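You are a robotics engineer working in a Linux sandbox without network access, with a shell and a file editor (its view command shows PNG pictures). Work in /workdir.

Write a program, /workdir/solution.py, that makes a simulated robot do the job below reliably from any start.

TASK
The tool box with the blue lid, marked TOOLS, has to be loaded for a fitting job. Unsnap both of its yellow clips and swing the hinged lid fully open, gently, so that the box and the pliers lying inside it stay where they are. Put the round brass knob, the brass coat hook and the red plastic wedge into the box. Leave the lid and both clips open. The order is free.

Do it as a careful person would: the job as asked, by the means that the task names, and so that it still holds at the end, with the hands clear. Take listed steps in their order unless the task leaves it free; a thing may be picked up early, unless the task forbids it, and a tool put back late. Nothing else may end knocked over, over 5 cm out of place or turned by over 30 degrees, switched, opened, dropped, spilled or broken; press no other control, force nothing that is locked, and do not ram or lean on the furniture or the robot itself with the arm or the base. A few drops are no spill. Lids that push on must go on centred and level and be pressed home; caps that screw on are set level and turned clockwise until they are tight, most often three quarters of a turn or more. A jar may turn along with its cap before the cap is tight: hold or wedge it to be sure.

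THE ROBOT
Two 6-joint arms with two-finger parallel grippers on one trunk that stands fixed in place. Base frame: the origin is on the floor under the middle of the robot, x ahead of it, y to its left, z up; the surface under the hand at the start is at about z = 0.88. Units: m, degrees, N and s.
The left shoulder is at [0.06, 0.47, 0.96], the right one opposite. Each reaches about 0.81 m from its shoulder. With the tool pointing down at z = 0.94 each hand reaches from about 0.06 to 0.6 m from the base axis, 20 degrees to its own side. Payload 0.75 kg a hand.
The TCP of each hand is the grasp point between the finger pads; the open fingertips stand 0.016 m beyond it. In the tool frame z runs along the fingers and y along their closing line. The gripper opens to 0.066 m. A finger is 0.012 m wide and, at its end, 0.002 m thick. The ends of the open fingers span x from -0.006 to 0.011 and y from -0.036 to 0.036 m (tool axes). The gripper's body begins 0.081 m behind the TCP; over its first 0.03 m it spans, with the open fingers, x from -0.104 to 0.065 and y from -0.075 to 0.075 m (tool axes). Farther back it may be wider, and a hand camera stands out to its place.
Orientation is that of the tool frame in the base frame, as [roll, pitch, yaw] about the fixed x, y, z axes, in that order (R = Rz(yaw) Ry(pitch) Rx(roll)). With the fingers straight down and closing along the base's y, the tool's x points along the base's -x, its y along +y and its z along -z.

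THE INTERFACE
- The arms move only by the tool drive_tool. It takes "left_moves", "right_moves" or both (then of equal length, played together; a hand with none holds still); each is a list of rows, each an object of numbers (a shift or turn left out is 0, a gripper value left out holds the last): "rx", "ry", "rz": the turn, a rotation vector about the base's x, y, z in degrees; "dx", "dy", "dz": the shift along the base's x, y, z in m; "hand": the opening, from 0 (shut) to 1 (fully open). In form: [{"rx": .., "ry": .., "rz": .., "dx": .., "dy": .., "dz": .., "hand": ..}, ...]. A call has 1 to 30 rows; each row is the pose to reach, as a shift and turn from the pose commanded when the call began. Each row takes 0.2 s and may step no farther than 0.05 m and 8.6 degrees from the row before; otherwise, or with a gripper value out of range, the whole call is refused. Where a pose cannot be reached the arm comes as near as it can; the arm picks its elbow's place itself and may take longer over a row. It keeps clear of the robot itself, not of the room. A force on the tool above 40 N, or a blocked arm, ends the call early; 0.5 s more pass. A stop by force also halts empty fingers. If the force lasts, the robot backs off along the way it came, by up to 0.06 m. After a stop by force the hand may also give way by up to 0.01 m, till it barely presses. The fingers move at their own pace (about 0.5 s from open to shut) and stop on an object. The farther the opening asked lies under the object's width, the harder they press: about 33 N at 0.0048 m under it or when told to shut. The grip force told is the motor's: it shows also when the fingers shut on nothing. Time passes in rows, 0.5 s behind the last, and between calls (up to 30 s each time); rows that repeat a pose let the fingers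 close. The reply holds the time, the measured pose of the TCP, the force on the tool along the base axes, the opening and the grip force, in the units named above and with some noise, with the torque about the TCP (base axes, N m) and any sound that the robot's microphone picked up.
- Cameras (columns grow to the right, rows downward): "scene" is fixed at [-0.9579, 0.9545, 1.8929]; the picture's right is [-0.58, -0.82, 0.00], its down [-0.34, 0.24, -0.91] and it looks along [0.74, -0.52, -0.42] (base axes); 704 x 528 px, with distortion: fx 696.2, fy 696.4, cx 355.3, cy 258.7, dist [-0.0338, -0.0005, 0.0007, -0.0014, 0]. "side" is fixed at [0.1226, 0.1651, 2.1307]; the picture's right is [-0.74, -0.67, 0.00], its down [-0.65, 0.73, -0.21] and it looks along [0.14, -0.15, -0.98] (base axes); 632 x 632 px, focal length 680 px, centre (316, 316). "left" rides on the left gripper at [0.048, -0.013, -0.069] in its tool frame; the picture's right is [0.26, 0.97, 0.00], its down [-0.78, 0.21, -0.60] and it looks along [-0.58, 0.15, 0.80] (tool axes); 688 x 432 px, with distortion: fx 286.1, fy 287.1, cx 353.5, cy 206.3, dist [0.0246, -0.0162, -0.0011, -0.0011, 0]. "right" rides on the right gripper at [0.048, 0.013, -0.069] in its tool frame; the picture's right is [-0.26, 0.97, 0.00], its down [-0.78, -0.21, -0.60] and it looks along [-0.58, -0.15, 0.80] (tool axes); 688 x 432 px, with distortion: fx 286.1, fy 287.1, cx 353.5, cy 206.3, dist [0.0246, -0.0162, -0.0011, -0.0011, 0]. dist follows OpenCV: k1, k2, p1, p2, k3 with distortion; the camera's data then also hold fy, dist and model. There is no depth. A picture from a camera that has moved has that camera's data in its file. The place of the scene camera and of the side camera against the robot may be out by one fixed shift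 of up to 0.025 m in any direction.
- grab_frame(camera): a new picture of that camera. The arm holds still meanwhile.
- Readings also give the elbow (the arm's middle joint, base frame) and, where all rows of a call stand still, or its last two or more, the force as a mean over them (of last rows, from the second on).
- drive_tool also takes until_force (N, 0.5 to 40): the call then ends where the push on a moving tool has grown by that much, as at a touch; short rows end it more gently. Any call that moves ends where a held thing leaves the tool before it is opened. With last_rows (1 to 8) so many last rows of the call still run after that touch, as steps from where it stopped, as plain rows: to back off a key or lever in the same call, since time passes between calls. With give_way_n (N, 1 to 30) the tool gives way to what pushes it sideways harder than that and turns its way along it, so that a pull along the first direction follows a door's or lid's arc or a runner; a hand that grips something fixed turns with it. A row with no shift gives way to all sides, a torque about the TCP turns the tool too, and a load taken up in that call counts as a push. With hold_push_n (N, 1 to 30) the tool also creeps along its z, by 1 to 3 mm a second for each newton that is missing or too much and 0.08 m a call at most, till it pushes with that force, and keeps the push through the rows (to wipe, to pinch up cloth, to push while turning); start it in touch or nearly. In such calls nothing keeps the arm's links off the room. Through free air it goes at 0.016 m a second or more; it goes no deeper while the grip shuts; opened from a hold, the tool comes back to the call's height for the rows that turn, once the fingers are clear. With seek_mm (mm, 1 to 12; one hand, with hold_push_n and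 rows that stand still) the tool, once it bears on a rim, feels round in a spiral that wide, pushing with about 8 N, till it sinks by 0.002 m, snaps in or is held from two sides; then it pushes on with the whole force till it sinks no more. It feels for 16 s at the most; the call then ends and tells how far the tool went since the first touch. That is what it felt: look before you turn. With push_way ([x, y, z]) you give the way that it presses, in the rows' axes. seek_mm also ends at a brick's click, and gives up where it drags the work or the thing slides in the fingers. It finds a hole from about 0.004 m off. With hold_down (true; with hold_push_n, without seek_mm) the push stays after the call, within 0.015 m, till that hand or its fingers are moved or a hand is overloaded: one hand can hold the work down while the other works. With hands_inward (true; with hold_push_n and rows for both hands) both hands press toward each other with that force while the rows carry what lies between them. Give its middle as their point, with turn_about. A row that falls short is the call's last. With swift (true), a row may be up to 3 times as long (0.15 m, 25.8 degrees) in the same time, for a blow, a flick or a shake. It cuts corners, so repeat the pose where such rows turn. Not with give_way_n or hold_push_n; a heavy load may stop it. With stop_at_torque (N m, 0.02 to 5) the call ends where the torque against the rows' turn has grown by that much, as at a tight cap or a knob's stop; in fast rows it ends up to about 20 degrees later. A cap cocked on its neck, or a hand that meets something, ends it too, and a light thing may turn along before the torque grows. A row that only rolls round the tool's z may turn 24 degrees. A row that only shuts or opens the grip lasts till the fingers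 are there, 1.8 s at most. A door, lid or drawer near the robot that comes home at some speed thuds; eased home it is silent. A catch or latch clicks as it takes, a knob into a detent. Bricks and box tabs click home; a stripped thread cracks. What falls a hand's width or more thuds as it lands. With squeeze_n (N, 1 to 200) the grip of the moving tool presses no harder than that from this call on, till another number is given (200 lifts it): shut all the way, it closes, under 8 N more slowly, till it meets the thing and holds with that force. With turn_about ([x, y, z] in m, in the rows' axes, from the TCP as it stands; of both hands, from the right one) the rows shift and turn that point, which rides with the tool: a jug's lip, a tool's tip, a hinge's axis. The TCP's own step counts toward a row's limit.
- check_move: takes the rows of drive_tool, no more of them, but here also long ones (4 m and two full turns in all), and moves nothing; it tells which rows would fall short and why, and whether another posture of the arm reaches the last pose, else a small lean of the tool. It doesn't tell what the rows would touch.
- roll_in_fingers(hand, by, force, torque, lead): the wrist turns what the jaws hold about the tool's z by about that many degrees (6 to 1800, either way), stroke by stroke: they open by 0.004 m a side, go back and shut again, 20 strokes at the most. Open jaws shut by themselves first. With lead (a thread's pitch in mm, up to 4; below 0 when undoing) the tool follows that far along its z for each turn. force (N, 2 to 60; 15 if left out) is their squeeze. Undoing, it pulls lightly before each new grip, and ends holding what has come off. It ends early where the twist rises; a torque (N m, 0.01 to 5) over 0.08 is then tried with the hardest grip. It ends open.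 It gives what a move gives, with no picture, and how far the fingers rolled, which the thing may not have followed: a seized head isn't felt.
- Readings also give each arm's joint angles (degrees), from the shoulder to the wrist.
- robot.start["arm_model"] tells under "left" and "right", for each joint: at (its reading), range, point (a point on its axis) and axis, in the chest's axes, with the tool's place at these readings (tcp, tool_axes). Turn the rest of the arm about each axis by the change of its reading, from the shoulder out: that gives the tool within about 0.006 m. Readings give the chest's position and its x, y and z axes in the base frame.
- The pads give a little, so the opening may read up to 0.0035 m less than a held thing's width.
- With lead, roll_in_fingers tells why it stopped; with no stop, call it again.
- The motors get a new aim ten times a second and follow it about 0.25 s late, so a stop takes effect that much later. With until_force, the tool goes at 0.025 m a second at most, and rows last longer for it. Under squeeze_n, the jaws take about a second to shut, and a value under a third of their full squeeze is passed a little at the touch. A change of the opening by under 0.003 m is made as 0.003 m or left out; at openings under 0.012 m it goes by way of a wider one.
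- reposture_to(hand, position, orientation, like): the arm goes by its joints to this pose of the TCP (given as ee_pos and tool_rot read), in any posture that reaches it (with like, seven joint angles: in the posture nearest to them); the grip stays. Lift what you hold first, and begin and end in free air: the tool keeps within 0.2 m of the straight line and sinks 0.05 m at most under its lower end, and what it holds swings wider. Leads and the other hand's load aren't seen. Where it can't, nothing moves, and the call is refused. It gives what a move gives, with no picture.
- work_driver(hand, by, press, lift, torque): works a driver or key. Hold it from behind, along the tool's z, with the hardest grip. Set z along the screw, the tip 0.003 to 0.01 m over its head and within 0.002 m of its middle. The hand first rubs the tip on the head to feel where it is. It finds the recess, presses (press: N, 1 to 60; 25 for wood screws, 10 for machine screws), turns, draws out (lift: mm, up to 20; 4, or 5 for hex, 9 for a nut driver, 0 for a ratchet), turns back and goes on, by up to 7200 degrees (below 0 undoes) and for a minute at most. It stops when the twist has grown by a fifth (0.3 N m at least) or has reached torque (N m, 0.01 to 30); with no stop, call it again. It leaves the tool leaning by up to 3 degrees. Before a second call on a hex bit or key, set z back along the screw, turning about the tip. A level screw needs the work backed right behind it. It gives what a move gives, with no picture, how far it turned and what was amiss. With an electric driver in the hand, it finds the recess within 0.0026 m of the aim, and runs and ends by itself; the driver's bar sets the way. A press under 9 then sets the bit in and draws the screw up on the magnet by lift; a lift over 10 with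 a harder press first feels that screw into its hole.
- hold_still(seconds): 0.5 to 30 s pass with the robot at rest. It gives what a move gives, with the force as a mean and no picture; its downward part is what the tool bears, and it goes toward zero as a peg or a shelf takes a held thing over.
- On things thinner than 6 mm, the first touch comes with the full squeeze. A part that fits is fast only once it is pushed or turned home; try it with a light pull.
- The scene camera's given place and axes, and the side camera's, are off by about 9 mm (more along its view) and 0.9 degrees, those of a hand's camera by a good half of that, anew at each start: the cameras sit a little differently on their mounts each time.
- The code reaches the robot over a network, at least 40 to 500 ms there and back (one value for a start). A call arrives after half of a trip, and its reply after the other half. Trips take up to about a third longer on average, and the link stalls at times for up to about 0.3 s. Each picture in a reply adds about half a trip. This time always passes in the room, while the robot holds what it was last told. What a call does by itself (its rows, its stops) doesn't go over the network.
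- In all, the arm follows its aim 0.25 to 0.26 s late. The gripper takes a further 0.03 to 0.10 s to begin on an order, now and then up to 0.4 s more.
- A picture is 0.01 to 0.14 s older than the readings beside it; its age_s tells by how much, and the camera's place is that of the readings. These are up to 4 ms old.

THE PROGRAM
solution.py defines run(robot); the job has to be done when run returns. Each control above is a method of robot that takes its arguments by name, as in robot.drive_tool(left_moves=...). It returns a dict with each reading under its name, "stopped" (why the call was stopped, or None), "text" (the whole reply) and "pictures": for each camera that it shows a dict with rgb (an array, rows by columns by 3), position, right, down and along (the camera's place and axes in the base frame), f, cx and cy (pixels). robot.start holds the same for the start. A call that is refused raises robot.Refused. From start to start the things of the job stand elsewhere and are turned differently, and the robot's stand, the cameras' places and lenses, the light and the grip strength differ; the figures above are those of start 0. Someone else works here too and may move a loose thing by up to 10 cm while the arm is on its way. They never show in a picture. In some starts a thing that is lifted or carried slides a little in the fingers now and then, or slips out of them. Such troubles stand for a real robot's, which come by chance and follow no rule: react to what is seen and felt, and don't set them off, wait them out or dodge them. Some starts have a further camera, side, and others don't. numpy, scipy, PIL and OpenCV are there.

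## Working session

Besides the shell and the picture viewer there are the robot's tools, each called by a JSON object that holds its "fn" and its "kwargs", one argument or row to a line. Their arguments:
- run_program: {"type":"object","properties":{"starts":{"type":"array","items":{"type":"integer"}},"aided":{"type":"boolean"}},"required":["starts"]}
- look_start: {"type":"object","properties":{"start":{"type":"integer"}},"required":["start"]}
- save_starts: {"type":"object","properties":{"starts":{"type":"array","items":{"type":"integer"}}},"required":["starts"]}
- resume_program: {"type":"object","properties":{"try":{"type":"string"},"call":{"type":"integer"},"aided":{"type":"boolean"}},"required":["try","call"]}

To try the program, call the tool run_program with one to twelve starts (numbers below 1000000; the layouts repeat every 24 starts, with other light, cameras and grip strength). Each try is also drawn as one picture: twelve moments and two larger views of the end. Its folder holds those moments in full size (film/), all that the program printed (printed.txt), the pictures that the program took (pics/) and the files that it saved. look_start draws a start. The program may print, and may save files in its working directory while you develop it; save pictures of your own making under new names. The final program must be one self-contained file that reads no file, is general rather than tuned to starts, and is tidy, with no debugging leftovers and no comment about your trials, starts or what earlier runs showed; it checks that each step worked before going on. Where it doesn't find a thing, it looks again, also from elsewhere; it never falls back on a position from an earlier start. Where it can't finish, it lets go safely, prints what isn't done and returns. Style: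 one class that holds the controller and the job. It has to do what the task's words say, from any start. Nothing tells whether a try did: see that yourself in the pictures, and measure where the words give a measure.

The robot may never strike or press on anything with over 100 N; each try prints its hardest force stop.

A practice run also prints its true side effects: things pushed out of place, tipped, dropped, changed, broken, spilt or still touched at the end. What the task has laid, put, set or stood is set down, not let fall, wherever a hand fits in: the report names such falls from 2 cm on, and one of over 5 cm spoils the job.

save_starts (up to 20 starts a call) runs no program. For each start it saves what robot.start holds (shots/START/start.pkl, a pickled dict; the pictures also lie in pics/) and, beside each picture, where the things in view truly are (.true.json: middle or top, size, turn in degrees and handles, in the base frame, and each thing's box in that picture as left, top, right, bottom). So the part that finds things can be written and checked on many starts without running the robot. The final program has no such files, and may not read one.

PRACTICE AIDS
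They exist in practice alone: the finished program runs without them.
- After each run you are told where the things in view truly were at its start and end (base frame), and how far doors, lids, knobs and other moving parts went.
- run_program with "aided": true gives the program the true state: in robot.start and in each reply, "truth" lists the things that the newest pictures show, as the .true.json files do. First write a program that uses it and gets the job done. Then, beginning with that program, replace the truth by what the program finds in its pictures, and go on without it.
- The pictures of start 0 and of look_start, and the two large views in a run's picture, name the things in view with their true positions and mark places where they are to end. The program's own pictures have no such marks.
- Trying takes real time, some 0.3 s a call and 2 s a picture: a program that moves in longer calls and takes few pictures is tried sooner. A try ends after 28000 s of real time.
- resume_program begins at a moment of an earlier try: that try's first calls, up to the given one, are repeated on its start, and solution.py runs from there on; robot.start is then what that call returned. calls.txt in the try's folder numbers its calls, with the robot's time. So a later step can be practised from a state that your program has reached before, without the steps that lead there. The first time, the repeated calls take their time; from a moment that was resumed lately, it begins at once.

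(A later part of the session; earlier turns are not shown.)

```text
truly, at the end (base frame, m): tool box left latch middle [0.341, -0.002, 1.0], turned to 90.0 degrees (shut 0.0, open 90.0); tool box right latch middle [0.345, -0.254, 1.0], turned to 90.0 degrees (shut 0.0, open 90.0); tool box lid middle [0.592, -0.124, 1.143], turned to 100.0 degrees (shut 0.0, open 100.0); cabinet knob middle [0.492, -0.243, 0.897], turned 58.0 degrees; tool box middle [0.462, -0.126, 0.96], turned -89.0 degrees; coat hook middle [0.455, 0.007, 0.892], turned -92.0 degrees; levelling wedge middle [0.424, -0.246, 0.892], turned 117.0 degrees; pliers middle [0.454, -0.127, 0.893], turned -89.0 degrees; screw cup middle [0.42, 0.437, 0.92], turned -90.0 degrees; parts cup middle [0.42, -0.61, 0.92], turned -90.0 degrees; small wire connector drawer middle [0.717, 0.428, 1.202], slid to 0.0 (shut 0.0, open 0.111); tiny wire connector drawer middle [0.717, 0.524, 1.202], slid to 0.0 (shut 0.0, open 0.111); small metric fluted dowel drawer middle [0.717, 0.428, 1.1], slid to 0.0 (shut 0.0, open 0.111); tiny metric fluted dowel drawer middle [0.717, 0.524, 1.1], slid to 0.0 (shut 0.0, open 0.111); large angle bracket drawer middle [0.717, -0.432, 1.1], slid to 0.0 (shut 0.0, open 0.111); small metric wire connector drawer middle [0.717, -0.528, 1.1], slid to 0.0 (shut 0.0, open 0.111)
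truly, parts that move: tool box left latch turns from 0 (shut) to 90 (open) degrees: 0 at the start, 0 to 90 on the way, 90 at the end; tool box right latch turns from 0 (shut) to 90 (open) degrees: 0 at the start, 0 to 90 on the way, 90 at the end; tool box lid turns from 0 (shut) to 100 (open) degrees: -0 at the start, -0 to 100 on the way, 100 at the end; small wire connector drawer slides from 0 (shut) to 111 (open) mm: 0 at the start, 0 to 0 on the way, 0 at the end; small metric fluted dowel drawer slides from 0 (shut) to 111 (open) mm: 0 at the start, 0 to 0 on the way, 0 at the end; tiny wire connector drawer slides from 0 (shut) to 111 (open) mm: 0 at the start, 0 to 0 on the way, 0 at the end; large angle bracket drawer slides from 0 (shut) to 111 (open) mm: 0 at the start, 0 to 0 on the way, 0 at the end; tiny metric fluted dowel drawer slides from 0 (shut) to 111 (open) mm: 0 at the start, 0 to 0 on the way, 0 at the end
Trouble with the coat hook: the coat hook could not be set down in it.
The box is open and loaded.

start 981: the program ran to its end; ended at 386 s after 176 calls; force stops 0; side effects: none; picture: runs/032_start981/film.png
truly, at the start (base frame, m): tool box left latch middle [0.291, 0.217, 1.006], turned to 0.0 degrees (shut 0.0, open 90.0); tool box right latch middle [0.291, -0.023, 1.006], turned to 0.0 degrees (shut 0.0, open 90.0); tool box lid middle [0.408, 0.097, 1.048], turned to -0.0 degrees (shut 0.0, open 100.0); cabinet knob middle [0.41, -0.226, 0.892], turned 78.0 degrees; tool box middle [0.41, 0.097, 0.96], turned -90.0 degrees; coat hook middle [0.363, 0.393, 0.887], turned 177.0 degrees; levelling wedge middle [0.549, -0.295, 0.887], turned -10.0 degrees; parts cup middle [0.37, -0.51, 0.92],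 turned -90.0 degrees; screw cup middle [0.37, 0.657, 0.92], turned -90.0 degrees; large angle bracket middle [0.635, -0.315, 1.102], turned 9.0 degrees; medium wire connector drawer middle [0.667, 0.432, 1.202], slid to 0.0 (shut 0.0, open 0.111); medium metric fluted dowel drawer middle [0.667, 0.432, 1.1], slid to -0.0 (shut 0.0, open 0.111); small metric wire connector drawer middle [0.667, -0.428, 1.1], slid to 0.0 (shut 0.0, open 0.111); large metric wire connector drawer middle [0.667, -0.524, 1.1], slid to 0.0 (shut 0.0, open 0.111); small wire connector drawer middle [0.667, 0.528, 1.202], slid to 0.0 (shut 0.0, open 0.111); small metric fluted dowel drawer middle [0.667, 0.528, 1.1], slid to 0.0 (shut 0.0, open 0.111)
truly, at the end (base frame, m): tool box left latch middle [0.287, 0.221, 1.0], turned to 90.0 degrees (shut 0.0, open 90.0); tool box right latch middle [0.29, -0.032, 1.0], turned to 90.0 degrees (shut 0.0, open 90.0); tool box lid middle [0.538, 0.097, 1.143], turned to 100.0 degrees (shut 0.0, open 100.0); cabinet knob middle [0.46, 0.053, 0.897], turned 77.0 degrees; tool box middle [0.407, 0.096, 0.96], turned -89.0 degrees; coat hook middle [0.405, 0.239, 0.892], turned -90.0 degrees; levelling wedge middle [0.458, -0.026, 0.892], turned -86.0 degrees; pliers middle [0.399, 0.095, 0.893], turned -89.0 degrees; parts cup middle [0.37, -0.51, 0.92], turned -90.0 degrees; screw cup middle [0.37, 0.657, 0.92], turned -90.0 degrees; large angle bracket middle [0.635, -0.315, 1.102], turned 9.0 degrees; medium wire connector drawer middle [0.667, 0.432, 1.202], slid to 0.0 (shut 0.0, open 0.111); medium metric fluted dowel drawer middle [0.667, 0.432, 1.1], slid to -0.0 (shut 0.0, open 0.111); small metric wire connector drawer middle [0.667,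 -0.428, 1.1], slid to 0.0 (shut 0.0, open 0.111); small wire connector drawer middle [0.667, 0.528, 1.202], slid to 0.0 (shut 0.0, open 0.111); small metric fluted dowel drawer middle [0.667, 0.528, 1.1], slid to 0.0 (shut 0.0, open 0.111)
truly, parts that move: tool box left latch turns from 0 (shut) to 90 (open) degrees: 0 at the start, 0 to 90 on the way, 90 at the end; tool box right latch turns from 0 (shut) to 90 (open) degrees: 0 at the start, 0 to 90 on the way, 90 at the end; tool box lid turns from 0 (shut) to 100 (open) degrees: -0 at the start, -0 to 100 on the way, 100 at the end; medium wire connector drawer slides from 0 (shut) to 111 (open) mm: 0 at the start, 0 to 0 on the way, 0 at the end; medium metric fluted dowel drawer slides from 0 (shut) to 111 (open) mm: -0 at the start, -0 to -0 on the way, -0 at the end; small metric wire connector drawer slides from 0 (shut) to 111 (open) mm: 0 at the start, 0 to 0 on the way, 0 at the end; large metric wire connector drawer slides from 0 (shut) to 111 (open) mm: 0 at the start, 0 to 0 on the way, 0 at the end; small wire connector drawer slides from 0 (shut) to 111 (open) mm: 0 at the start, 0 to 0 on the way, 0 at the end
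The box is open and loaded.

start 969: the program ran to its end; ended at 316 s after 163 calls; force stops 0; side effects: none; picture: runs/032_start969/film.png
truly, at the start (base frame, m): tool box left latch middle [0.253, 0.17, 1.006], turned to 0.0 degrees (shut 0.0, open 90.0); tool box right latch middle [0.253, -0.07, 1.006], turned to 0.0 degrees (shut 0.0, open 90.0); tool box lid middle [0.37, 0.05, 1.048], turned to -0.0 degrees (shut 0.0, open 100.0); cabinet knob middle [0.335, -0.294, 0.892], turned 89.0 degrees; tool box middle [0.372, 0.05, 0.96], turned -90.0 degrees; coat hook middle [0.405, 0.409, 0.887], turned -62.0 degrees; levelling wedge middle [0.451, -0.27, 0.887], turned -52.0 degrees; parts cup middle [0.37, -0.51, 0.92], turned -90.0 degrees; screw cup middle [0.332, 0.61, 0.92], turned -90.0 degrees; small door bumper middle [0.641, 0.528, 1.259], turned 86.0 degrees; medium loose tenon middle [0.636, 0.41, 1.025], turned -176.0 degrees; large angle bracket middle [0.635, -0.315, 1.102], turned 9.0 degrees; small loose tenon middle [0.64, 0.511, 1.024], turned -176.0 degrees; medium door bumper middle [0.652, 0.413, 1.26], turned 102.0 degrees; medium wire connector drawer middle [0.667, 0.432, 1.202], slid to 0.0 (shut 0.0, open 0.111); medium metric fluted dowel drawer middle [0.667, 0.432, 1.1], slid to -0.0 (shut 0.0, open 0.111)
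truly, at the end (base frame, m): tool box left latch middle [0.255, 0.179, 1.0], turned to 90.0 degrees (shut 0.0, open 90.0); tool box right latch middle [0.252, -0.074, 1.0], turned to 90.0 degrees (shut 0.0, open 90.0); tool box lid middle [0.503, 0.05, 1.143], turned to 100.0 degrees (shut 0.0, open 100.0); cabinet knob middle [0.423, 0.003, 0.897], turned -28.0 degrees; tool box middle [0.373, 0.051, 0.96], turned -91.0 degrees; coat hook middle [0.374, 0.181, 0.892], turned 89.0 degrees; levelling wedge middle [0.418, -0.07, 0.892], turned 84.0 degrees; pliers middle [0.365, 0.05, 0.893], turned -91.0 degrees; parts cup middle [0.37, -0.51, 0.92], turned -90.0 degrees; screw cup middle [0.332, 0.61, 0.92], turned -90.0 degrees; small door bumper middle [0.641, 0.528, 1.259], turned 86.0 degrees; medium loose tenon middle [0.636, 0.41, 1.025], turned -176.0 degrees; small loose tenon middle [0.64, 0.511, 1.024], turned -176.0 degrees; large angle bracket middle [0.635, -0.315, 1.102], turned 9.0 degrees; medium door bumper middle [0.652, 0.413, 1.26], turned 102.0 degrees; medium wire connector drawer middle [0.667, 0.432, 1.202], slid to 0.0 (shut 0.0, open 0.111)
truly, parts that move: tool box left latch turns from 0 (shut) to 90 (open) degrees: 0 at the start, 0 to 90 on the way, 90 at the end; tool box right latch turns from 0 (shut) to 90 (open) degrees: 0 at the start, 0 to 90 on the way, 90 at the end; tool box lid turns from 0 (shut) to 100 (open) degrees: -0 at the start, -0 to 100 on the way, 100 at the end; medium wire connector drawer slides from 0 (shut) to 111 (open) mm: 0 at the start, 0 to 0 on the way, 0 at the end; medium metric fluted dowel drawer slides from 0 (shut) to 111 (open) mm: -0 at the start, -0 to -0 on the way, -0 at the end; small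 wire connector drawer slides from 0 (shut) to 111 (open) mm: 0 at the start, 0 to 0 on the way, 0 at the end; small door bumper drawer slides from 0 (shut) to 111 (open) mm: -0 at the start, -0 to -0 on the way, -0 at the end; tiny wire connector drawer slides from 0 (shut) to 111 (open) mm: 0 at the start, 0 to 0 on the way, 0 at the end
The box is open and loaded.

start 973: the program ran to its end; ended at 355 s after 166 calls; force stops 0; side effects: none; picture: runs/032_start973/film.png
truly, at the start (base frame, m): tool box left latch middle [0.291, 0.207, 1.006], turned to 0.0 degrees (shut 0.0, open 90.0); tool box right latch middle [0.291, -0.033, 1.006], turned to 0.0 degrees (shut 0.0, open 90.0); tool box lid middle [0.408, 0.087, 1.048], turned to -0.0 degrees (shut 0.0, open 100.0); cabinet knob middle [0.397, -0.214, 0.892], turned -38.0 degrees; tool box middle [0.41, 0.087, 0.96], turned -90.0 degrees; coat hook middle [0.291, 0.394, 0.887], turned 178.0 degrees; levelling wedge middle [0.484, -0.212, 0.887], turned -2.0 degrees; parts cup middle [0.37, -0.51, 0.92], turned -90.0 degrees; screw cup middle [0.37, 0.647, 0.92], turned -90.0 degrees; large angle bracket middle [0.633, -0.351, 1.102], turned -172.0 degrees; large angle bracket middle [0.635, -0.315, 1.102], turned 9.0 degrees; medium wire connector drawer middle [0.667, 0.432, 1.202], slid to 0.0 (shut 0.0, open 0.111); medium metric fluted dowel drawer middle [0.667, 0.432, 1.1], slid to -0.0 (shut 0.0, open 0.111); small metric wire connector drawer middle [0.667, -0.428, 1.1], slid to 0.0 (shut 0.0, open 0.111); small wire connector drawer middle [0.667, 0.528, 1.202], slid to 0.0 (shut 0.0, open 0.111); large metric wire connector drawer middle [0.667, -0.524, 1.1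], slid to 0.0 (shut 0.0, open 0.111)
truly, at the end (base frame, m): tool box left latch middle [0.29, 0.214, 1.0], turned to 90.0 degrees (shut 0.0, open 90.0); tool box right latch middle [0.291, -0.039, 1.0], turned to 90.0 degrees (shut 0.0, open 90.0); tool box lid middle [0.54, 0.088, 1.143], turned to 100.0 degrees (shut 0.0, open 100.0); cabinet knob middle [0.46, 0.042, 0.897], turned -64.0 degrees; tool box middle [0.409, 0.088, 0.96], turned -90.0 degrees; coat hook middle [0.407, 0.215, 0.892], turned 86.0 degrees; levelling wedge middle [0.46, -0.038, 0.892], turned -88.0 degrees; pliers middle [0.402, 0.087, 0.893], turned -90.0 degrees; parts cup middle [0.37, -0.51, 0.92], turned -90.0 degrees; screw cup middle [0.37, 0.647, 0.92], turned -90.0 degrees; medium wire connector drawer middle [0.667, 0.432, 1.202], slid to 0.0 (shut 0.0, open 0.111); large angle bracket middle [0.633, -0.351, 1.102], turned -172.0 degrees; large angle bracket middle [0.635, -0.315, 1.102], turned 9.0 degrees; medium metric fluted dowel drawer middle [0.667, 0.432, 1.1], slid to -0.0 (shut 0.0, open 0.111); small wire connector drawer middle [0.667, 0.528, 1.202], slid to 0.0 (shut 0.0, open 0.111); small metric fluted dowel drawer middle [0.667, 0.528, 1.1], slid to 0.0 (shut 0.0, open 0.111)
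truly, parts that move: tool box left latch turns from 0 (shut) to 90 (open) degrees: 0 at the start, 0 to 90 on the way, 90 at the end; tool box right latch turns from 0 (shut) to 90 (open) degrees: 0 at the start, 0 to 90 on the way, 90 at the end; tool box lid turns from 0 (shut) to 100 (open) degrees: -0 at the start, -0 to 100 on the way, 100 at the end; medium wire connector drawer slides from 0 (shut) to 111 (open) mm: 0 at the start, 0 to 0 on the way, 0 at the end; medium metric fluted dowel drawer slides from 0 (shut) to 111 (open) mm: -0 at the start, -0 to -0 on the way, -0 at the end; small metric wire connector drawer slides from 0 (shut) to 111 (open) mm: 0 at the start, 0 to 0 on the way, 0 at the end; small wire connector drawer slides from 0 (shut) to 111 (open) mm: 0 at the start, 0 to 0 on the way, 0 at the end; large metric wire connector drawer slides from 0 (shut) to 111 (open) mm: 0 at the start, 0 to 0 on the way, 0 at the end
The box is open and loaded.
```

```bash
cd /workdir && wc -l src/*.py solution.py && cat src/*.py | diff - solution.py && echo same && ls runs | tail -20 && cat dev/rec2.py | head -120
```

```text
   112 src/a_head.py
    52 src/a_things.py
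   248 src/b_arm.py
    97 src/c_cal.py
   245 src/d_see.py
   117 src/e_plan.py
   267 src/f_job.py
     4 src/g_run.py
  1142 solution.py
  2284 total
same
030_start734
030_start735
030_start737
030_start738
030_start740
030_start742
030_start743
031_start731
032_start960
032_start963
032_start968
032_start969
032_start970
032_start971
032_start972
032_start973
032_start976
032_start979
032_start981
032_start994


import pickle,time,traceback
np.set_printoptions(precision=4, suppress=True, linewidth=200)
NM={'wedge':'levelling wedge','coat hook':'coat hook','knob':'cabinet knob','pliers':'pliers'}
class Dev(ToolBoxJob):
    def __init__(s,robot):
        ToolBoxJob.__init__(s,robot); s.nv=0; s.tags=['']; s.truth={}; s.note(robot.start); s.f=open('log.txt','w'); s.report=None; s.calls=0
    def log(s,*a): print('%6.1f'%s.state['time_s'],*a,file=s.f,flush=True)
    def note(s,r):
        for t in r.get('truth',[]):
            o=s.truth.get(t['name']); s.truth[t['name']]=t
            if o and hasattr(s,'f') and t['name'] in(*NM.values(),'tool box','parts cup','screw cup') and np.linalg.norm(np.subtract(o['centre'],t['centre']))>0.006: s.log('MOVED',t['name'],o['centre'],t['centre'],'tilt',t.get('tilt'))
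    def shows(s,maps,name,rest,place,**k):
        t,c=s.tally(maps,s.thing_parts(name,rest,place)); s.report=name,rest,round(float(t/max(c,1)),2),int(c); return ToolBoxJob.shows(s,maps,name,rest,place,**k)
    def view(s,hand):
        rb=s.robot
        class P:
            def grab_frame(_,**k): r=rb.grab_frame(**k); s.note(r); return r
        s.robot=P()
        try: v=ToolBoxJob.view(s,hand)
        finally: s.robot=rb
        d={k:x for k,x in v.items() if k in('hand','motors','lens','opening','mount','mount axes')}
        d.update(png=cv2.imencode('.png',v['rgb'])[1],tag=s.tags[-1],truth={k:t for k,t in s.truth.items() if 'drawer' not in k},error=s.error,wall=s.wall,box=s.box,lid=s.lid,clips=dict(s.clips),time=s.state['time_s'],cups=s.cups,found=dict(s.found),white=s.white)
        pickle.dump(d,open(f'view{s.nv:03d}.pkl','wb'))
        if s.nv>19: s.log('      view',s.nv,hand[0])
        s.nv+=1
        return v
    def drive(s,paths,opening=None,**o):
        try: ToolBoxJob.drive(s,paths,opening,**o)
        finally:
            extra=[x for x in s.state['text'].split('\n') if x and not x.startswith(('left','right','chest','time'))]
            for h in paths:
                if s.nv>19:
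                    p=s.pose(h)[0]; w=s.forward(h,s.target[h]-s.trim[h])[0]
                    s.log('      mv',h[0],s.tags[-1],p,'err',((p-w)*1000).round(1),'F',s.state[h+'_force'],'w',s.width(h),'q',(s.posture(h)/DEG).round().astype(int).tolist(),extra or '')
    def state_line(s):
        out=[]; T=s.truth
        def df(a,n): t=T[n]; d=np.array(a)-[*t['centre'][:2],(t['yaw']+90*(n=='tool box'))*DEG]; return np.r_[d[:2]*1000,(d[2]/DEG+180)%360-180].round(0).astype(int).tolist()
        if s.box is not None: out+=['box',s.box.round(3),df(s.box,'tool box') if 'tool box' in T else '']
        out+=['ang',[round(a/DEG) for a in(s.clips[1],s.clips[-1],s.lid)],[T['tool box '+n]['now'] for n in('left latch','right latch','lid') if 'tool box '+n in T]]
        for n,(r,p) in s.found.items(): out+=[n[:4],r,p[:2].round(3),df(p,NM[n]) if NM[n] in T else '']
        return ' '.join(map(str,out))
def wrap(name):
    f=getattr(ToolBoxJob,name)
    def g(s,*a,**k):
        s.tags.append(name); t=time.process_time(); lab=[x for x in a if isinstance(x,(str,int))]
        try: r=f(s,*a,**k)
        except Exception as e: s.log(name,lab,'RAISED',repr(e)); s.tags.pop(); raise
        s.tags.pop()
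        if isinstance(r,dict) and 'price' in r:
            if 'hold' in r: s.log(name,lab,'price %.2f'%r['price'],r['hold']['hand'],'hold %.2f tilt %d w %.3f'%(r['hold']['price'],round(r['hold']['tilt']/DEG),r['hold']['width']),r['tcps'][0].round(3) if name=='landing' else r['end'],'%.1fs'%(time.process_time()-t))
        elif name=='find_box': s.log('   find_box',lab,r,s.box.round(4) if s.box is not None else None)
        elif name in('track','recognise','find_box','calibrate'): s.log('  ',name,lab,r if name!='recognise' else len(r),str(s.report).replace('np.float32','').replace('np.float64',''),s.state_line() if name=='track' else '')
        else: s.log(name,lab,r if isinstance(r,(bool,np.bool_)) else '',s.state_line())
        return r
    setattr(Dev,name,g)
for n in 'calibrate get_bearings find_box recognise track locate inspect_clip inspect_box inspect_lid open_clip open_lid landing shifting take shift put_in let_go stow'.split(): wrap(n)
def run(robot):
    s=Dev(robot)
    try: s.run()
    except Exception: print(traceback.format_exc()[-700:])
    s.log('END',s.state_line())
```

```bash
cd /workdir && cat src/a_head.py src/a_things.py src/b_arm.py
```

```text
"""Opens the tool box with the blue lid and sets the knob, the coat hook and the wedge into it.

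Lengths are in metres and angles in radians, in the robot's base frame. The box's own frame has
its origin on the bench under its middle, x toward the hinge and y along the hinge.
"""
import contextlib
import itertools

import cv2
import numpy as np
from scipy.sparse.csgraph import dijkstra
from scipy.spatial.transform import Rotation

DEG = np.pi / 180
X, Y, Z = np.eye(3)
HANDS, SIDES = ("left", "right"), {1: "left", -1: "right"}
# The bench's height, its depth from the front edge to the drawers' handles, and how far those stand out.
BENCH, BENCH_DEPTH, HANDLE_DEPTH = 0.88, 0.325, 0.024
LOAD = ("wedge", "coat hook", "knob")
# The last stretch toward a thing, what each finger opens to let go of it, and the opening that lifts the lid.
APPROACH, RELEASE, LID_OPENING = 0.045, 0.006, 0.03
# A plan's price is counted as handy up to the first of these, and rules it out from the second on.
HANDY, BARRED = 2.5, 100.0

# The arms. A posture is six joint angles, counted the same way round on both arms.
UPPER_ARM = np.array([0.06, 0.0, 0.3])
FOREARM, WRIST_TO_TCP, TIP, FULL_OPENING = 0.3, 0.1997, 0.016, 0.066
WRIST_TO_TOOL, DOWN = np.array([Z, Y, -X]), np.array([-X, Y, -Z])
LOWEST = np.array([-170, -98, 16, -165, 14, -168]) * DEG
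HIGHEST = np.array([170, 66, 160, 165, 120, 168]) * DEG
MIRROR = {"left": np.ones(6), "right": np.array([-1, 1, 1, -1, 1, -1])}
REST = np.array([0, -19, 91, 0, 109, 0]) * DEG
SURVEY = np.array([
    [90, -60, 130, -75, 90, -90], [40, -25, 85, -60, 110, -95], [10, -15, 65, -60, 110, -60],
    [-25, -20, 105, -70, 35, -75], [-55, -20, 105, 5, 30, -65], [-65, 0, 85, 55, 80, -95],
    [-60, 0, 50, 15, 95, -60], [-55, -30, 100, 30, 90, 10], [-85, -10, 100, 85, 90, 90]]) * DEG
# What a joint trails its order by: against the way that it turns, and by the arm's weight.
FRICTION = np.array([0.2, 0.65, 0.4, 0.25, 0.05, 0.1]) * DEG
SAG, SAG_BY_REACH = np.array([0, 0, -0.3, 0, 0, 0]) * DEG, np.array([0, -1.6, 0, 0, 0, 0]) * DEG
# Likely size of an arm's errors: six joint zeros, then the shift and turn of its camera's mount.
ERROR_SPREAD = np.r_[np.array([0.6, 0.6, 0.6, 2.5, 2.5, 2.5]) * DEG, [0.006] * 3, [0.6 * DEG] * 3]
# The gripper as spheres (x, y, z, radius) in the tool frame; a finger's y counts from its pad.
FINGER = np.array([[x, 0.001 + 0.22 * back, TIP - back, 0.001 + 0.22 * back]
                   for back in (0.001, 0.008, 0.016, 0.027, 0.04, 0.058, 0.078) for x in (-0.005, 0.007)])
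PALM = np.array([[x, y, -0.096, 0.016] for x in (-0.01, 0.01) for y in np.linspace(-0.06, 0.06, 7)]
                + [[0.046, y, -0.078, 0.019] for y in (-0.014, 0.014)] + [[0.03, 0, -0.098, 0.022]]
                + [[-0.083, y, -0.106, 0.026] for y in (-0.008, 0.008)] + [[-0.05, 0, -0.112, 0.026]]
                + [[0, 0, z, 0.036] for z in (-0.125, -0.15, -0.175)])

# The tool box.
HALF_DEPTH, HALF_LENGTH, HEIGHT, WALL = 0.1, 0.1925, 0.16, 0.005
HINGE = np.array([0.104, 0.0, HEIGHT])
LID_RADIUS, LID_THICKNESS = 0.208, 0.016
# The lid's angle at its stop, and the one from which a hand can pass it.
LID_OPEN, LID_CLEAR = 100 * DEG, 75 * DEG
TAB_RADIUS, TAB_STEP = 0.229, 0.009
CLIP_PIVOT, CLIP_OPEN, FIN_FRONT = np.array([-0.116, 0.12, 0.12]), 90 * DEG, -0.139


def unit(vector):
    return vector / np.linalg.norm(vector, axis=-1, keepdims=True)


def turn(axis, angle):
    """Rotation matrices about the x (0), y (1) or z (2) axis."""
    i, j = (axis + 1) % 3, (axis + 2) % 3
    matrix = np.zeros(np.shape(angle) + (3, 3))
    matrix[..., axis, axis] = 1
    matrix[..., i, i] = matrix[..., j, j] = np.cos(angle)
    matrix[..., j, i], matrix[..., i, j] = np.sin(angle), -np.sin(angle)
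    return matrix


def frame(z, x):
    """The axes with z as given and x as near as can be to the given one."""
    z = unit(z)
    y = unit(np.cross(z, x))
    return np.stack([np.cross(y, z), y, z], axis=-1)


def flip(matrix):
    return np.swapaxes(matrix, -1, -2)


def apply(matrix, vector):
    return (matrix @ np.asarray(vector)[..., None])[..., 0]


def grid(*ranges):
    return np.array(list(itertools.product(*ranges)), float)


def block(low, high, origin=np.zeros(3), axes=np.eye(3)):
    """A cuboid (middle, axes, half sizes) from two corners given in some frame."""
    low, high = np.array(low, float), np.array(high, float)
    return origin + axes @ (low + high) / 2, axes, abs(high - low) / 2


def distance_to(blocks, points):
    """The signed distance from each point to the nearest of the cuboids."""
    nearest = np.full(points.shape[:-1], np.inf)
    for middle, axes, half in blocks:
        x, y, z = np.moveaxis(abs((points - middle) @ axes) - half, -1, 0)
        outside = np.sqrt(np.maximum(x, 0) ** 2 + np.maximum(y, 0) ** 2 + np.maximum(z, 0) ** 2)
        nearest = np.minimum(nearest, outside + np.minimum(np.maximum(np.maximum(x, y), z), 0))
    return nearest


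def price(*concerns):
    """Concerns run from 0 (none) to 1 (the most allowed); any beyond that makes the price exceed BARRED."""
    concerns = np.maximum(np.broadcast_arrays(*concerns), 0)
    return (concerns ** 2).sum(0) + BARRED * (concerns.max(0) > 1)


def corners(cuboid, margin=0.0):
    middle, axes, half = cuboid
    return middle + grid(*[(-1, 1)] * 3) * (half + margin) @ axes.T


def lathe(*profile):
    """The convex parts of a round body, from (radius, height) along its axis."""
    rings = [turn(2, np.arange(12) * 30 * DEG) @ [radius, 0, height] for radius, height in profile]
    return [np.vstack(pair) for pair in zip(rings, rings[1:])]


def bent_rod(radius, *bends):
    ball = radius * unit(np.delete(grid(*[(-1, 0, 1)] * 3), 13, axis=0))
    return [np.vstack([a + ball, b + ball]) for a, b in zip(bends, bends[1:])]


def resting(parts, axis=0, degrees=0):
    """The parts turned over and set on the ground."""
    parts = [part @ turn(axis, degrees * DEG).T for part in parts]
    return [part - Z * np.vstack(parts)[:, 2].min() for part in parts]


# Shapes are lists of convex parts.
LID = [block([-0.204, -0.197, 0.003], [-0.007, 0.197, 0.015]), block([-0.228, -0.039, 0.01], [-0.204, 0.039, 0.015])]
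CLIP = [block([-0.004, -0.006, -0.034], [0.005, 0.006, 0.056]), block([-0.02, -0.002, -0.03], [-0.003, 0.002, 0.023]),
        block([-0.003, -0.006, 0.05], [0.013, 0.006, 0.055])]
CUP = lathe((0.04, 0), (0.05, 0.08))
KNOB = lathe((0.0125, 0), (0.0145, 0.004), (0.005, 0.0135), (0.0045, 0.022), (0.0085, 0.025))
HOOK = [corners(block([-0.0265, -0.0255, 0], [0.0315, -0.0225, 0.016]))] + bent_rod(
    0.0045, (0.0075, -0.022, 0.007), (-0.018, -0.003, 0.005), (-0.023, 0.0085, 0.005),
    (-0.018, 0.0145, 0.0045), (0, 0.0155, 0.0045))
WEDGE = [np.array([[x, y, z] for y in (-0.021, 0.021)
                   for x, z in ((-0.045, 0), (-0.045, 0.015), (0.045, 0.002), (0.045, 0))])]
PLIERS = [np.array([[0.02, -0.015, 0], [0.093, 0.015, 0.016]])] + [part for side in (1, -1) for part in bent_rod(
    0.0065, (-0.08, side * 0.021, 0.0065), (-0.03, side * 0.0205, 0.0065), (0.012, side * 0.014, 0.0065))]
# Each thing's colour and the ways it can lie, each with its grasp, which closes along y: x, y and height of
# the contact, height of the fingertips, width, whether it is round seen from above, and its height there.
THINGS = {
    "wedge": ("red", [(WEDGE, (-0.012, 0, 0.006, 0.0005, 0.042, False, 0.01)),
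                      (resting(WEDGE, 0, 90), (-0.02, -0.006, 0.03, 0.02, 0.012, False, 0.042))]),
    "coat hook": ("brass", [(HOOK, (-0.008, -0.003, 0.006, 0.0, 0.045, False, 0.007)),
                            ([part * [1, -1, 1] for part in HOOK], (-0.008, 0.003, 0.006, 0.0, 0.045, False, 0.007)),
                            (resting(HOOK, 0, 94), (-0.012, -0.006, 0.04, 0.022, 0.009, False, 0.045))]),
    "knob": ("brass", [(KNOB, (0, 0, 0.024, 0.012, 0.018, True, 0.024)),
                       (resting(KNOB, 1, 106), (0.004, 0, 0.014, 0.003, 0.03, False, 0.028)),
                       (resting(KNOB, 1, 180), (0, 0, 0.02, 0.008, 0.03, True, 0.024))]),
    "pliers": ("red", [(PLIERS, None)])}
# A colour passes tests on log(red / green) and log(blue / green) against white: weights, threshold, softness.
COLOURS = {"blue": [(-1, 1, 0.35, 0.15)], "red": [(1, 0.5, 0.45, 0.2)],
           "yellow": [(-1.4, -1, 0.45, 0.2), (1, 0, 0.0, 0.05)], "brass": [(-1.4, -1, 0.14, 0.07), (1, 0, -0.03, 0.05)]}


class ToolBoxJob:
    """The controller and the job. A step that cannot be carried out raises RuntimeError."""

    def __init__(self, robot):
        self.robot = robot
        self.state = robot.start
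        self.random = np.random.default_rng(0)
        chest = np.array(self.state["chest position"])
        self.shoulder = {hand: chest + self.state["arm_model"][hand]["point"][1] for hand in HANDS}
        self.error = {hand: np.zeros(12) for hand in HANDS}
        self.aim = {hand: self.motors(hand) for hand in HANDS}
        self.target = dict(self.aim)
        self.lean = {hand: np.zeros(6) for hand in HANDS}
        self.trim = {hand: np.zeros(6) for hand in HANDS}
        self.load = {hand: np.zeros((0, 4)) for hand in HANDS}
        self.white = {}
        self.wall = None
        self.box = None
        self.sightings = []
        self.lid = 0.0
        self.clips = dict.fromkeys(SIDES, 0.0)
        self.cups = []
        self.found = {}
        self.held = None

    # ---------------------------------------------------------------- kinematics

    def forward(self, hand, posture):
        """TCP, tool axes, elbow and wrist for one posture or an array of them."""
        q = np.moveaxis(posture, -1, 0)
        upper = turn(2, q[0]) @ turn(1, q[1])
        fore = upper @ turn(1, q[2] - np.pi / 2)
        axes = fore @ turn(0, q[3]) @ turn(1, q[4]) @ turn(0, q[5]) @ WRIST_TO_TOOL
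        elbow = self.shoulder[hand] + upper @ UPPER_ARM
        wrist = elbow + FOREARM * fore[..., 0]
        return wrist + WRIST_TO_TCP * axes[..., 2], axes, elbow, wrist

    def inverse(self, hand, tcp, axes):
        """The postures for tool poses; for a pose out of reach the arm is left stretched."""
        x, y, z = np.moveaxis(tcp - WRIST_TO_TCP * axes[..., 2] - self.shoulder[hand], -1, 0)
        out, upper = np.hypot(x, y), np.linalg.norm(UPPER_ARM)
        span = np.hypot(out, z)
        bend = np.arccos(np.clip((upper ** 2 + span ** 2 - FOREARM ** 2) / (2 * upper * span), -1, 1))
        swing, lift = np.arctan2(y, x), np.arctan2(out, z) - bend - np.arctan2(UPPER_ARM[0], UPPER_ARM[2])
        elbow = turn(1, lift) @ UPPER_ARM
        pitch = np.arctan2(elbow[..., 2] - z, out - elbow[..., 0])
        m = flip(turn(2, swing) @ turn(1, pitch)) @ axes @ WRIST_TO_TOOL.T
        return np.stack([swing, lift, pitch - lift + np.pi / 2, np.arctan2(m[..., 1, 0], -m[..., 2, 0]),
                         np.arccos(np.clip(m[..., 0, 0], -1, 1)), np.arctan2(m[..., 0, 1], m[..., 0, 2])], -1)

    @staticmethod
    def slack(posture):
        """How far postures keep from the joint limits and from folding the hand onto the forearm."""
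        limits = np.minimum(posture - LOWEST, HIGHEST - posture).min(-1)
        return np.minimum(limits, np.maximum(140 * DEG - abs(posture[..., 5]), 90 * DEG - posture[..., 4]))

    def motors(self, hand):
        axes = Rotation.from_euler("xyz", self.state[hand + "_tool_rot"], degrees=True).as_matrix()
        return self.inverse(hand, np.array(self.state[hand + "_ee_pos"]), axes)

    def posture(self, hand):
        return self.motors(hand) + self.error[hand][:6]

    def pose(self, hand):
        return self.forward(hand, self.posture(hand))[:2]

    def width(self, hand):
        return self.state[hand + "_width"]

    # ---------------------------------------------------------------- room to move

    def box_frame(self, box=None):
        x, y, yaw = self.box if box is None else box
        return np.array([x, y, BENCH]), turn(2, yaw)

    def lid_frame(self, angle, box=None):
        origin, axes = self.box_frame(box)
        return origin + axes @ HINGE, axes @ turn(1, angle)

    def box_blocks(self):
        """The walls, handles, clips and lid of the box."""
        place, blocks = self.box_frame(), []
        for side in SIDES:
            clip_top = 0.13 if self.clips[side] > 75 * DEG else 0.178
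            blocks += [
                block([side * (HALF_DEPTH - WALL), -HALF_LENGTH, 0], [side * HALF_DEPTH, HALF_LENGTH, HEIGHT], *place),
                block([-HALF_DEPTH, side * (HALF_LENGTH - WALL), 0], [HALF_DEPTH, side * HALF_LENGTH, HEIGHT], *place),
                block([-0.055, side * HALF_LENGTH, 0.105], [0.055, side * 0.246, 0.119], *place),
                block([FIN_FRONT, side * 0.085, 0.085], [-HALF_DEPTH, side * 0.178, clip_top], *place)]
        place = self.lid_frame(self.lid)
        return blocks + [block([-LID_RADIUS, -0.196, 0], [0, 0.196, LID_THICKNESS], *place),
                         block([-TAB_RADIUS, -0.04, TAB_STEP], [-LID_RADIUS, 0.04, LID_THICKNESS], *place)]

    def room_blocks(self, without=None):
        """The drawer fronts, the robot's own stand and whatever is on the bench beside the box."""
        blocks = [block([self.wall, -2, 0], [2, 2, 2]), block([-0.3, -0.04, 0], [-0.08, 0.04, 2])]
        blocks += [block([-0.14, -0.09, -0.2], [0.08, 0.09, 0.02], self.shoulder[hand]) for hand in HANDS]
        for x, y in self.cups:
            blocks += [block([-0.05, -0.029, 0], [0.05, 0.029, 0.08], np.array([x, y, BENCH]), turn(2, angle * DEG))
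                       for angle in (0, 60, 120)]
        return blocks + [cuboid for name in self.found if name != without for cuboid in self.thing_blocks(name)]

    def clearance(self, hand, postures, blocks, opening=FULL_OPENING, tips_down=False):
        """The least gap to the blocks and the bench in each posture; tips_down lets the tips touch the bench."""
        finger = FINGER + [0, opening / 2, 0, 0]
        spheres = np.vstack([PALM, finger, finger * [1, -1, 1, 1], self.load[hand]])
        tcp, axes, elbow, wrist = self.forward(hand, postures)
        forearm = wrist[:, None] + (elbow - wrist)[:, None] * np.linspace(0, 1, 7)[:, None]
        centres = np.concatenate([forearm, tcp[:, None] + spheres[:, :3] @ flip(axes)], axis=1)
        radii = np.r_[np.full(7, 0.04), spheres[:, 3]]
        height = (centres[..., 2] - radii - BENCH)[:, :7 + len(PALM) if tips_down else None]
        return np.minimum((distance_to(blocks, centres) - radii).min(1), height.min(1))

    def route(self, hand, goal):
        """Postures that lead from the present one to the goal, well clear of everything."""
        blocks, start = self.room_blocks() + self.box_blocks(), self.posture(hand)
        ends = np.array([start, goal])
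        end_gaps, end_slack = self.clearance(hand, ends, blocks, self.width(hand)), min(self.slack(ends).min(), 0)
        end_tcps, end_axes = self.forward(hand, ends)[:2]

        def free(a, b):
            path = np.linspace(a, b, 3 + int(abs(b - a).max() / (2 * DEG)))
            away = np.linalg.norm(self.forward(hand, path)[0][:, None] - end_tcps, axis=2)
            needed = np.minimum((end_gaps - 0.25 * abs(end_gaps) - 0.002 + 0.2 * away).min(1), 0.035)
            return (self.slack(path).min() >= end_slack - 1e-6
                    and (self.clearance(hand, path, blocks, self.width(hand)) >= needed).all())

        if free(start, goal):
            return [goal]
        shifts = grid((0, -0.04, -0.09), (0,), (0, 0.05, 0.1, 0.16, 0.22))[1:, None]
        raised = self.inverse(hand, end_tcps + shifts, end_axes).reshape(-1, 6)
        # A load is kept over the bench, and low.
        hindmost, ceiling = (end_tcps[:, 0].min() - 0.01, end_tcps[:, 2].max()) if len(self.load[hand]) else (-9, 9)
        for spread in (15 * DEG, 30 * DEG):
            strewn = start + (goal - start) * self.random.random((250, 1)) + self.random.normal(0, spread, (250, 6))
            nodes = np.vstack([raised, REST, strewn])
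            nodes = nodes[self.forward(hand, nodes)[0][:, 0] > hindmost]
            nodes = nodes[(self.slack(nodes) > 0) & (self.clearance(hand, nodes, blocks, self.width(hand)) > 0.02)]
            nodes = np.vstack([ends, nodes[:70]])
            toll = 0.15 + 5 * np.maximum(self.forward(hand, nodes)[0][:, 2] - ceiling, 0)
            cost = toll[:, None] + toll + np.linalg.norm((nodes[:, None] - nodes) * [2, 2, 2, 1, 1, 0.5], axis=2)
            checked = {}
            while True:
                before = dijkstra(cost, indices=1, return_predecessors=True)[1]
                if before[0] < 0:
                    break
                chain = [0]
                while chain[-1] != 1:
                    chain.append(before[chain[-1]])
                for i, j in zip(chain, chain[1:]):
                    if (i, j) not in checked:
                        checked[i, j] = checked[j, i] = free(nodes[i], nodes[j])
                    if not checked[i, j]:
                        cost[i, j] = cost[j, i] = 0
                        break
                else:
                    return list(nodes[chain[1:]])
        raise RuntimeError(f"the {hand} arm has no free way")

    # ---------------------------------------------------------------- moving

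    def borne(self, hand, postures):
        """The motor postures under which the arm, sagging, takes these postures."""
        reach = np.linalg.norm((self.forward(hand, postures)[3] - self.shoulder[hand])[..., :2], axis=-1)
        return postures - self.error[hand][:6] + SAG + reach[..., None] * SAG_BY_REACH

    def orders(self, hand, path):
        """Motor postures that bring the soft, sticky joints along a path, in twenty steps to each leg."""
        legs = zip([self.target[hand], *path], path)
        postures = np.vstack([self.target[hand]] + [np.linspace(a, b, 21)[1:] for a, b in legs])
        leans = [self.lean[hand]]
        for change in np.diff(postures, axis=0):
            leans.append(np.clip(leans[-1] + change / (0.15 * DEG), -1, 1))
        self.target[hand], self.lean[hand] = postures[-1], leans[-1]
        return np.vstack([self.aim[hand], (self.borne(hand, postures) + FRICTION * leans)[1:]])

    def drive(self, paths, opening=None, step=0.035):
        """Moves one hand or both through postures."""
        orders, effort = {hand: self.orders(hand, path) for hand, path in paths.items()}, 1e-6
        for hand, motors in orders.items():
            tcp, axes = self.forward(hand, motors)[:2]
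            turned = Rotation.from_matrix(axes[1:] @ flip(axes[:-1])).magnitude()
            effort = np.maximum(effort, np.max([np.linalg.norm(np.diff(tcp, axis=0), axis=1) / step, turned / (7 * DEG),
                                                abs(np.diff(motors, axis=0)).max(1) / (9 * DEG)], axis=0))
        clock = np.r_[0, np.cumsum(effort)]
        ticks = np.linspace(0, clock[-1], int(np.ceil(clock[-1])) + 1)[1:]
        grip = {} if opening is None else {"hand": float(np.clip(opening / FULL_OPENING, 0, 1))}
        for part in np.array_split(ticks, int(np.ceil(len(ticks) / 25))):
            moves = {}
            for hand, motors in orders.items():
                rows = np.stack([np.interp(part, clock, joint) for joint in motors.T], axis=1)
                tcp, axes = self.forward(hand, np.vstack([self.aim[hand], rows]))[:2]
                values = np.c_[tcp - tcp[0], Rotation.from_matrix(axes @ axes[0].T).as_rotvec(degrees=True)][1:]
                moves[hand + "_moves"] = [dict(zip(("dx", "dy", "dz", "rx", "ry", "rz"), row), **grip)
                                          for row in values.tolist()]
                self.aim[hand] = rows[-1]
            try:
                self.state = self.robot.drive_tool(**moves)
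                trouble = self.state["stopped"]
            except self.robot.Refused as refusal:
                trouble = f"refused: {refusal}"
            if trouble:
                for hand in paths:
                    self.target[hand], self.trim[hand] = self.posture(hand), np.zeros(6)
                    self.aim[hand], self.lean[hand] = self.borne(hand, self.target[hand]), np.zeros(6)
                raise RuntimeError(f"a move was {trouble}")

    def grip(self, hand, opening):
        self.drive({hand: [self.target[hand]]}, opening)
        return self.width(hand)

    def park(self, hand):
        if abs(self.target[hand] - REST).max() > 1 * DEG:
            self.drive({hand: self.route(hand, REST)})

    def travel(self, hand, goal):
        """Moves a hand through free air, with the other one out of its way."""
        self.park(HANDS[hand == "left"])
        self.trim[hand] = np.zeros(6)
        self.drive({hand: self.route(hand, goal)})

    def settle(self, hand, tcp, axes, within=0.0015):
        """Takes up what the soft joints have left between the tool and a pose in free air."""
        goal = self.inverse(hand, tcp, axes)
        for _ in range(3):
            if np.linalg.norm(self.pose(hand)[0] - tcp) < within:
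                break
            self.trim[hand] = np.clip(self.target[hand] - self.posture(hand), -2.5 * DEG, 2.5 * DEG)
            self.drive({hand: [goal + self.trim[hand]]})

    def slide(self, hand, tcp, axes, step=0.012):
        """Moves the tool along a straight line."""
        start, start_axes = self.forward(hand, self.target[hand] - self.trim[hand])[:2]
        share = np.linspace(0, 1, 7)[1:, None]
        between = Rotation.from_rotvec(share * Rotation.from_matrix(axes @ start_axes.T).as_rotvec()).as_matrix()
        path = self.inverse(hand, start + share * (tcp - start), between @ start_axes)
        self.drive({hand: path + self.trim[hand]}, step=step)

    def back_off(self, hand):
        """Draws the tool back along itself, as far as that gains it room."""
        tcp, axes = self.pose(hand)
        path = self.inverse(hand, tcp - np.linspace(0, 0.2, 11)[:, None] * axes[:, 2], axes)
        path = path[:max(1, np.cumprod(self.slack(path) > 0).sum())]
        gaps = self.clearance(hand, path, self.room_blocks() + self.box_blocks(), self.width(hand))
        self.trim[hand] = np.zeros(6)
        self.drive({hand: path[:np.minimum(gaps, 0.025).argmax() + 1]}, step=0.015)
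```

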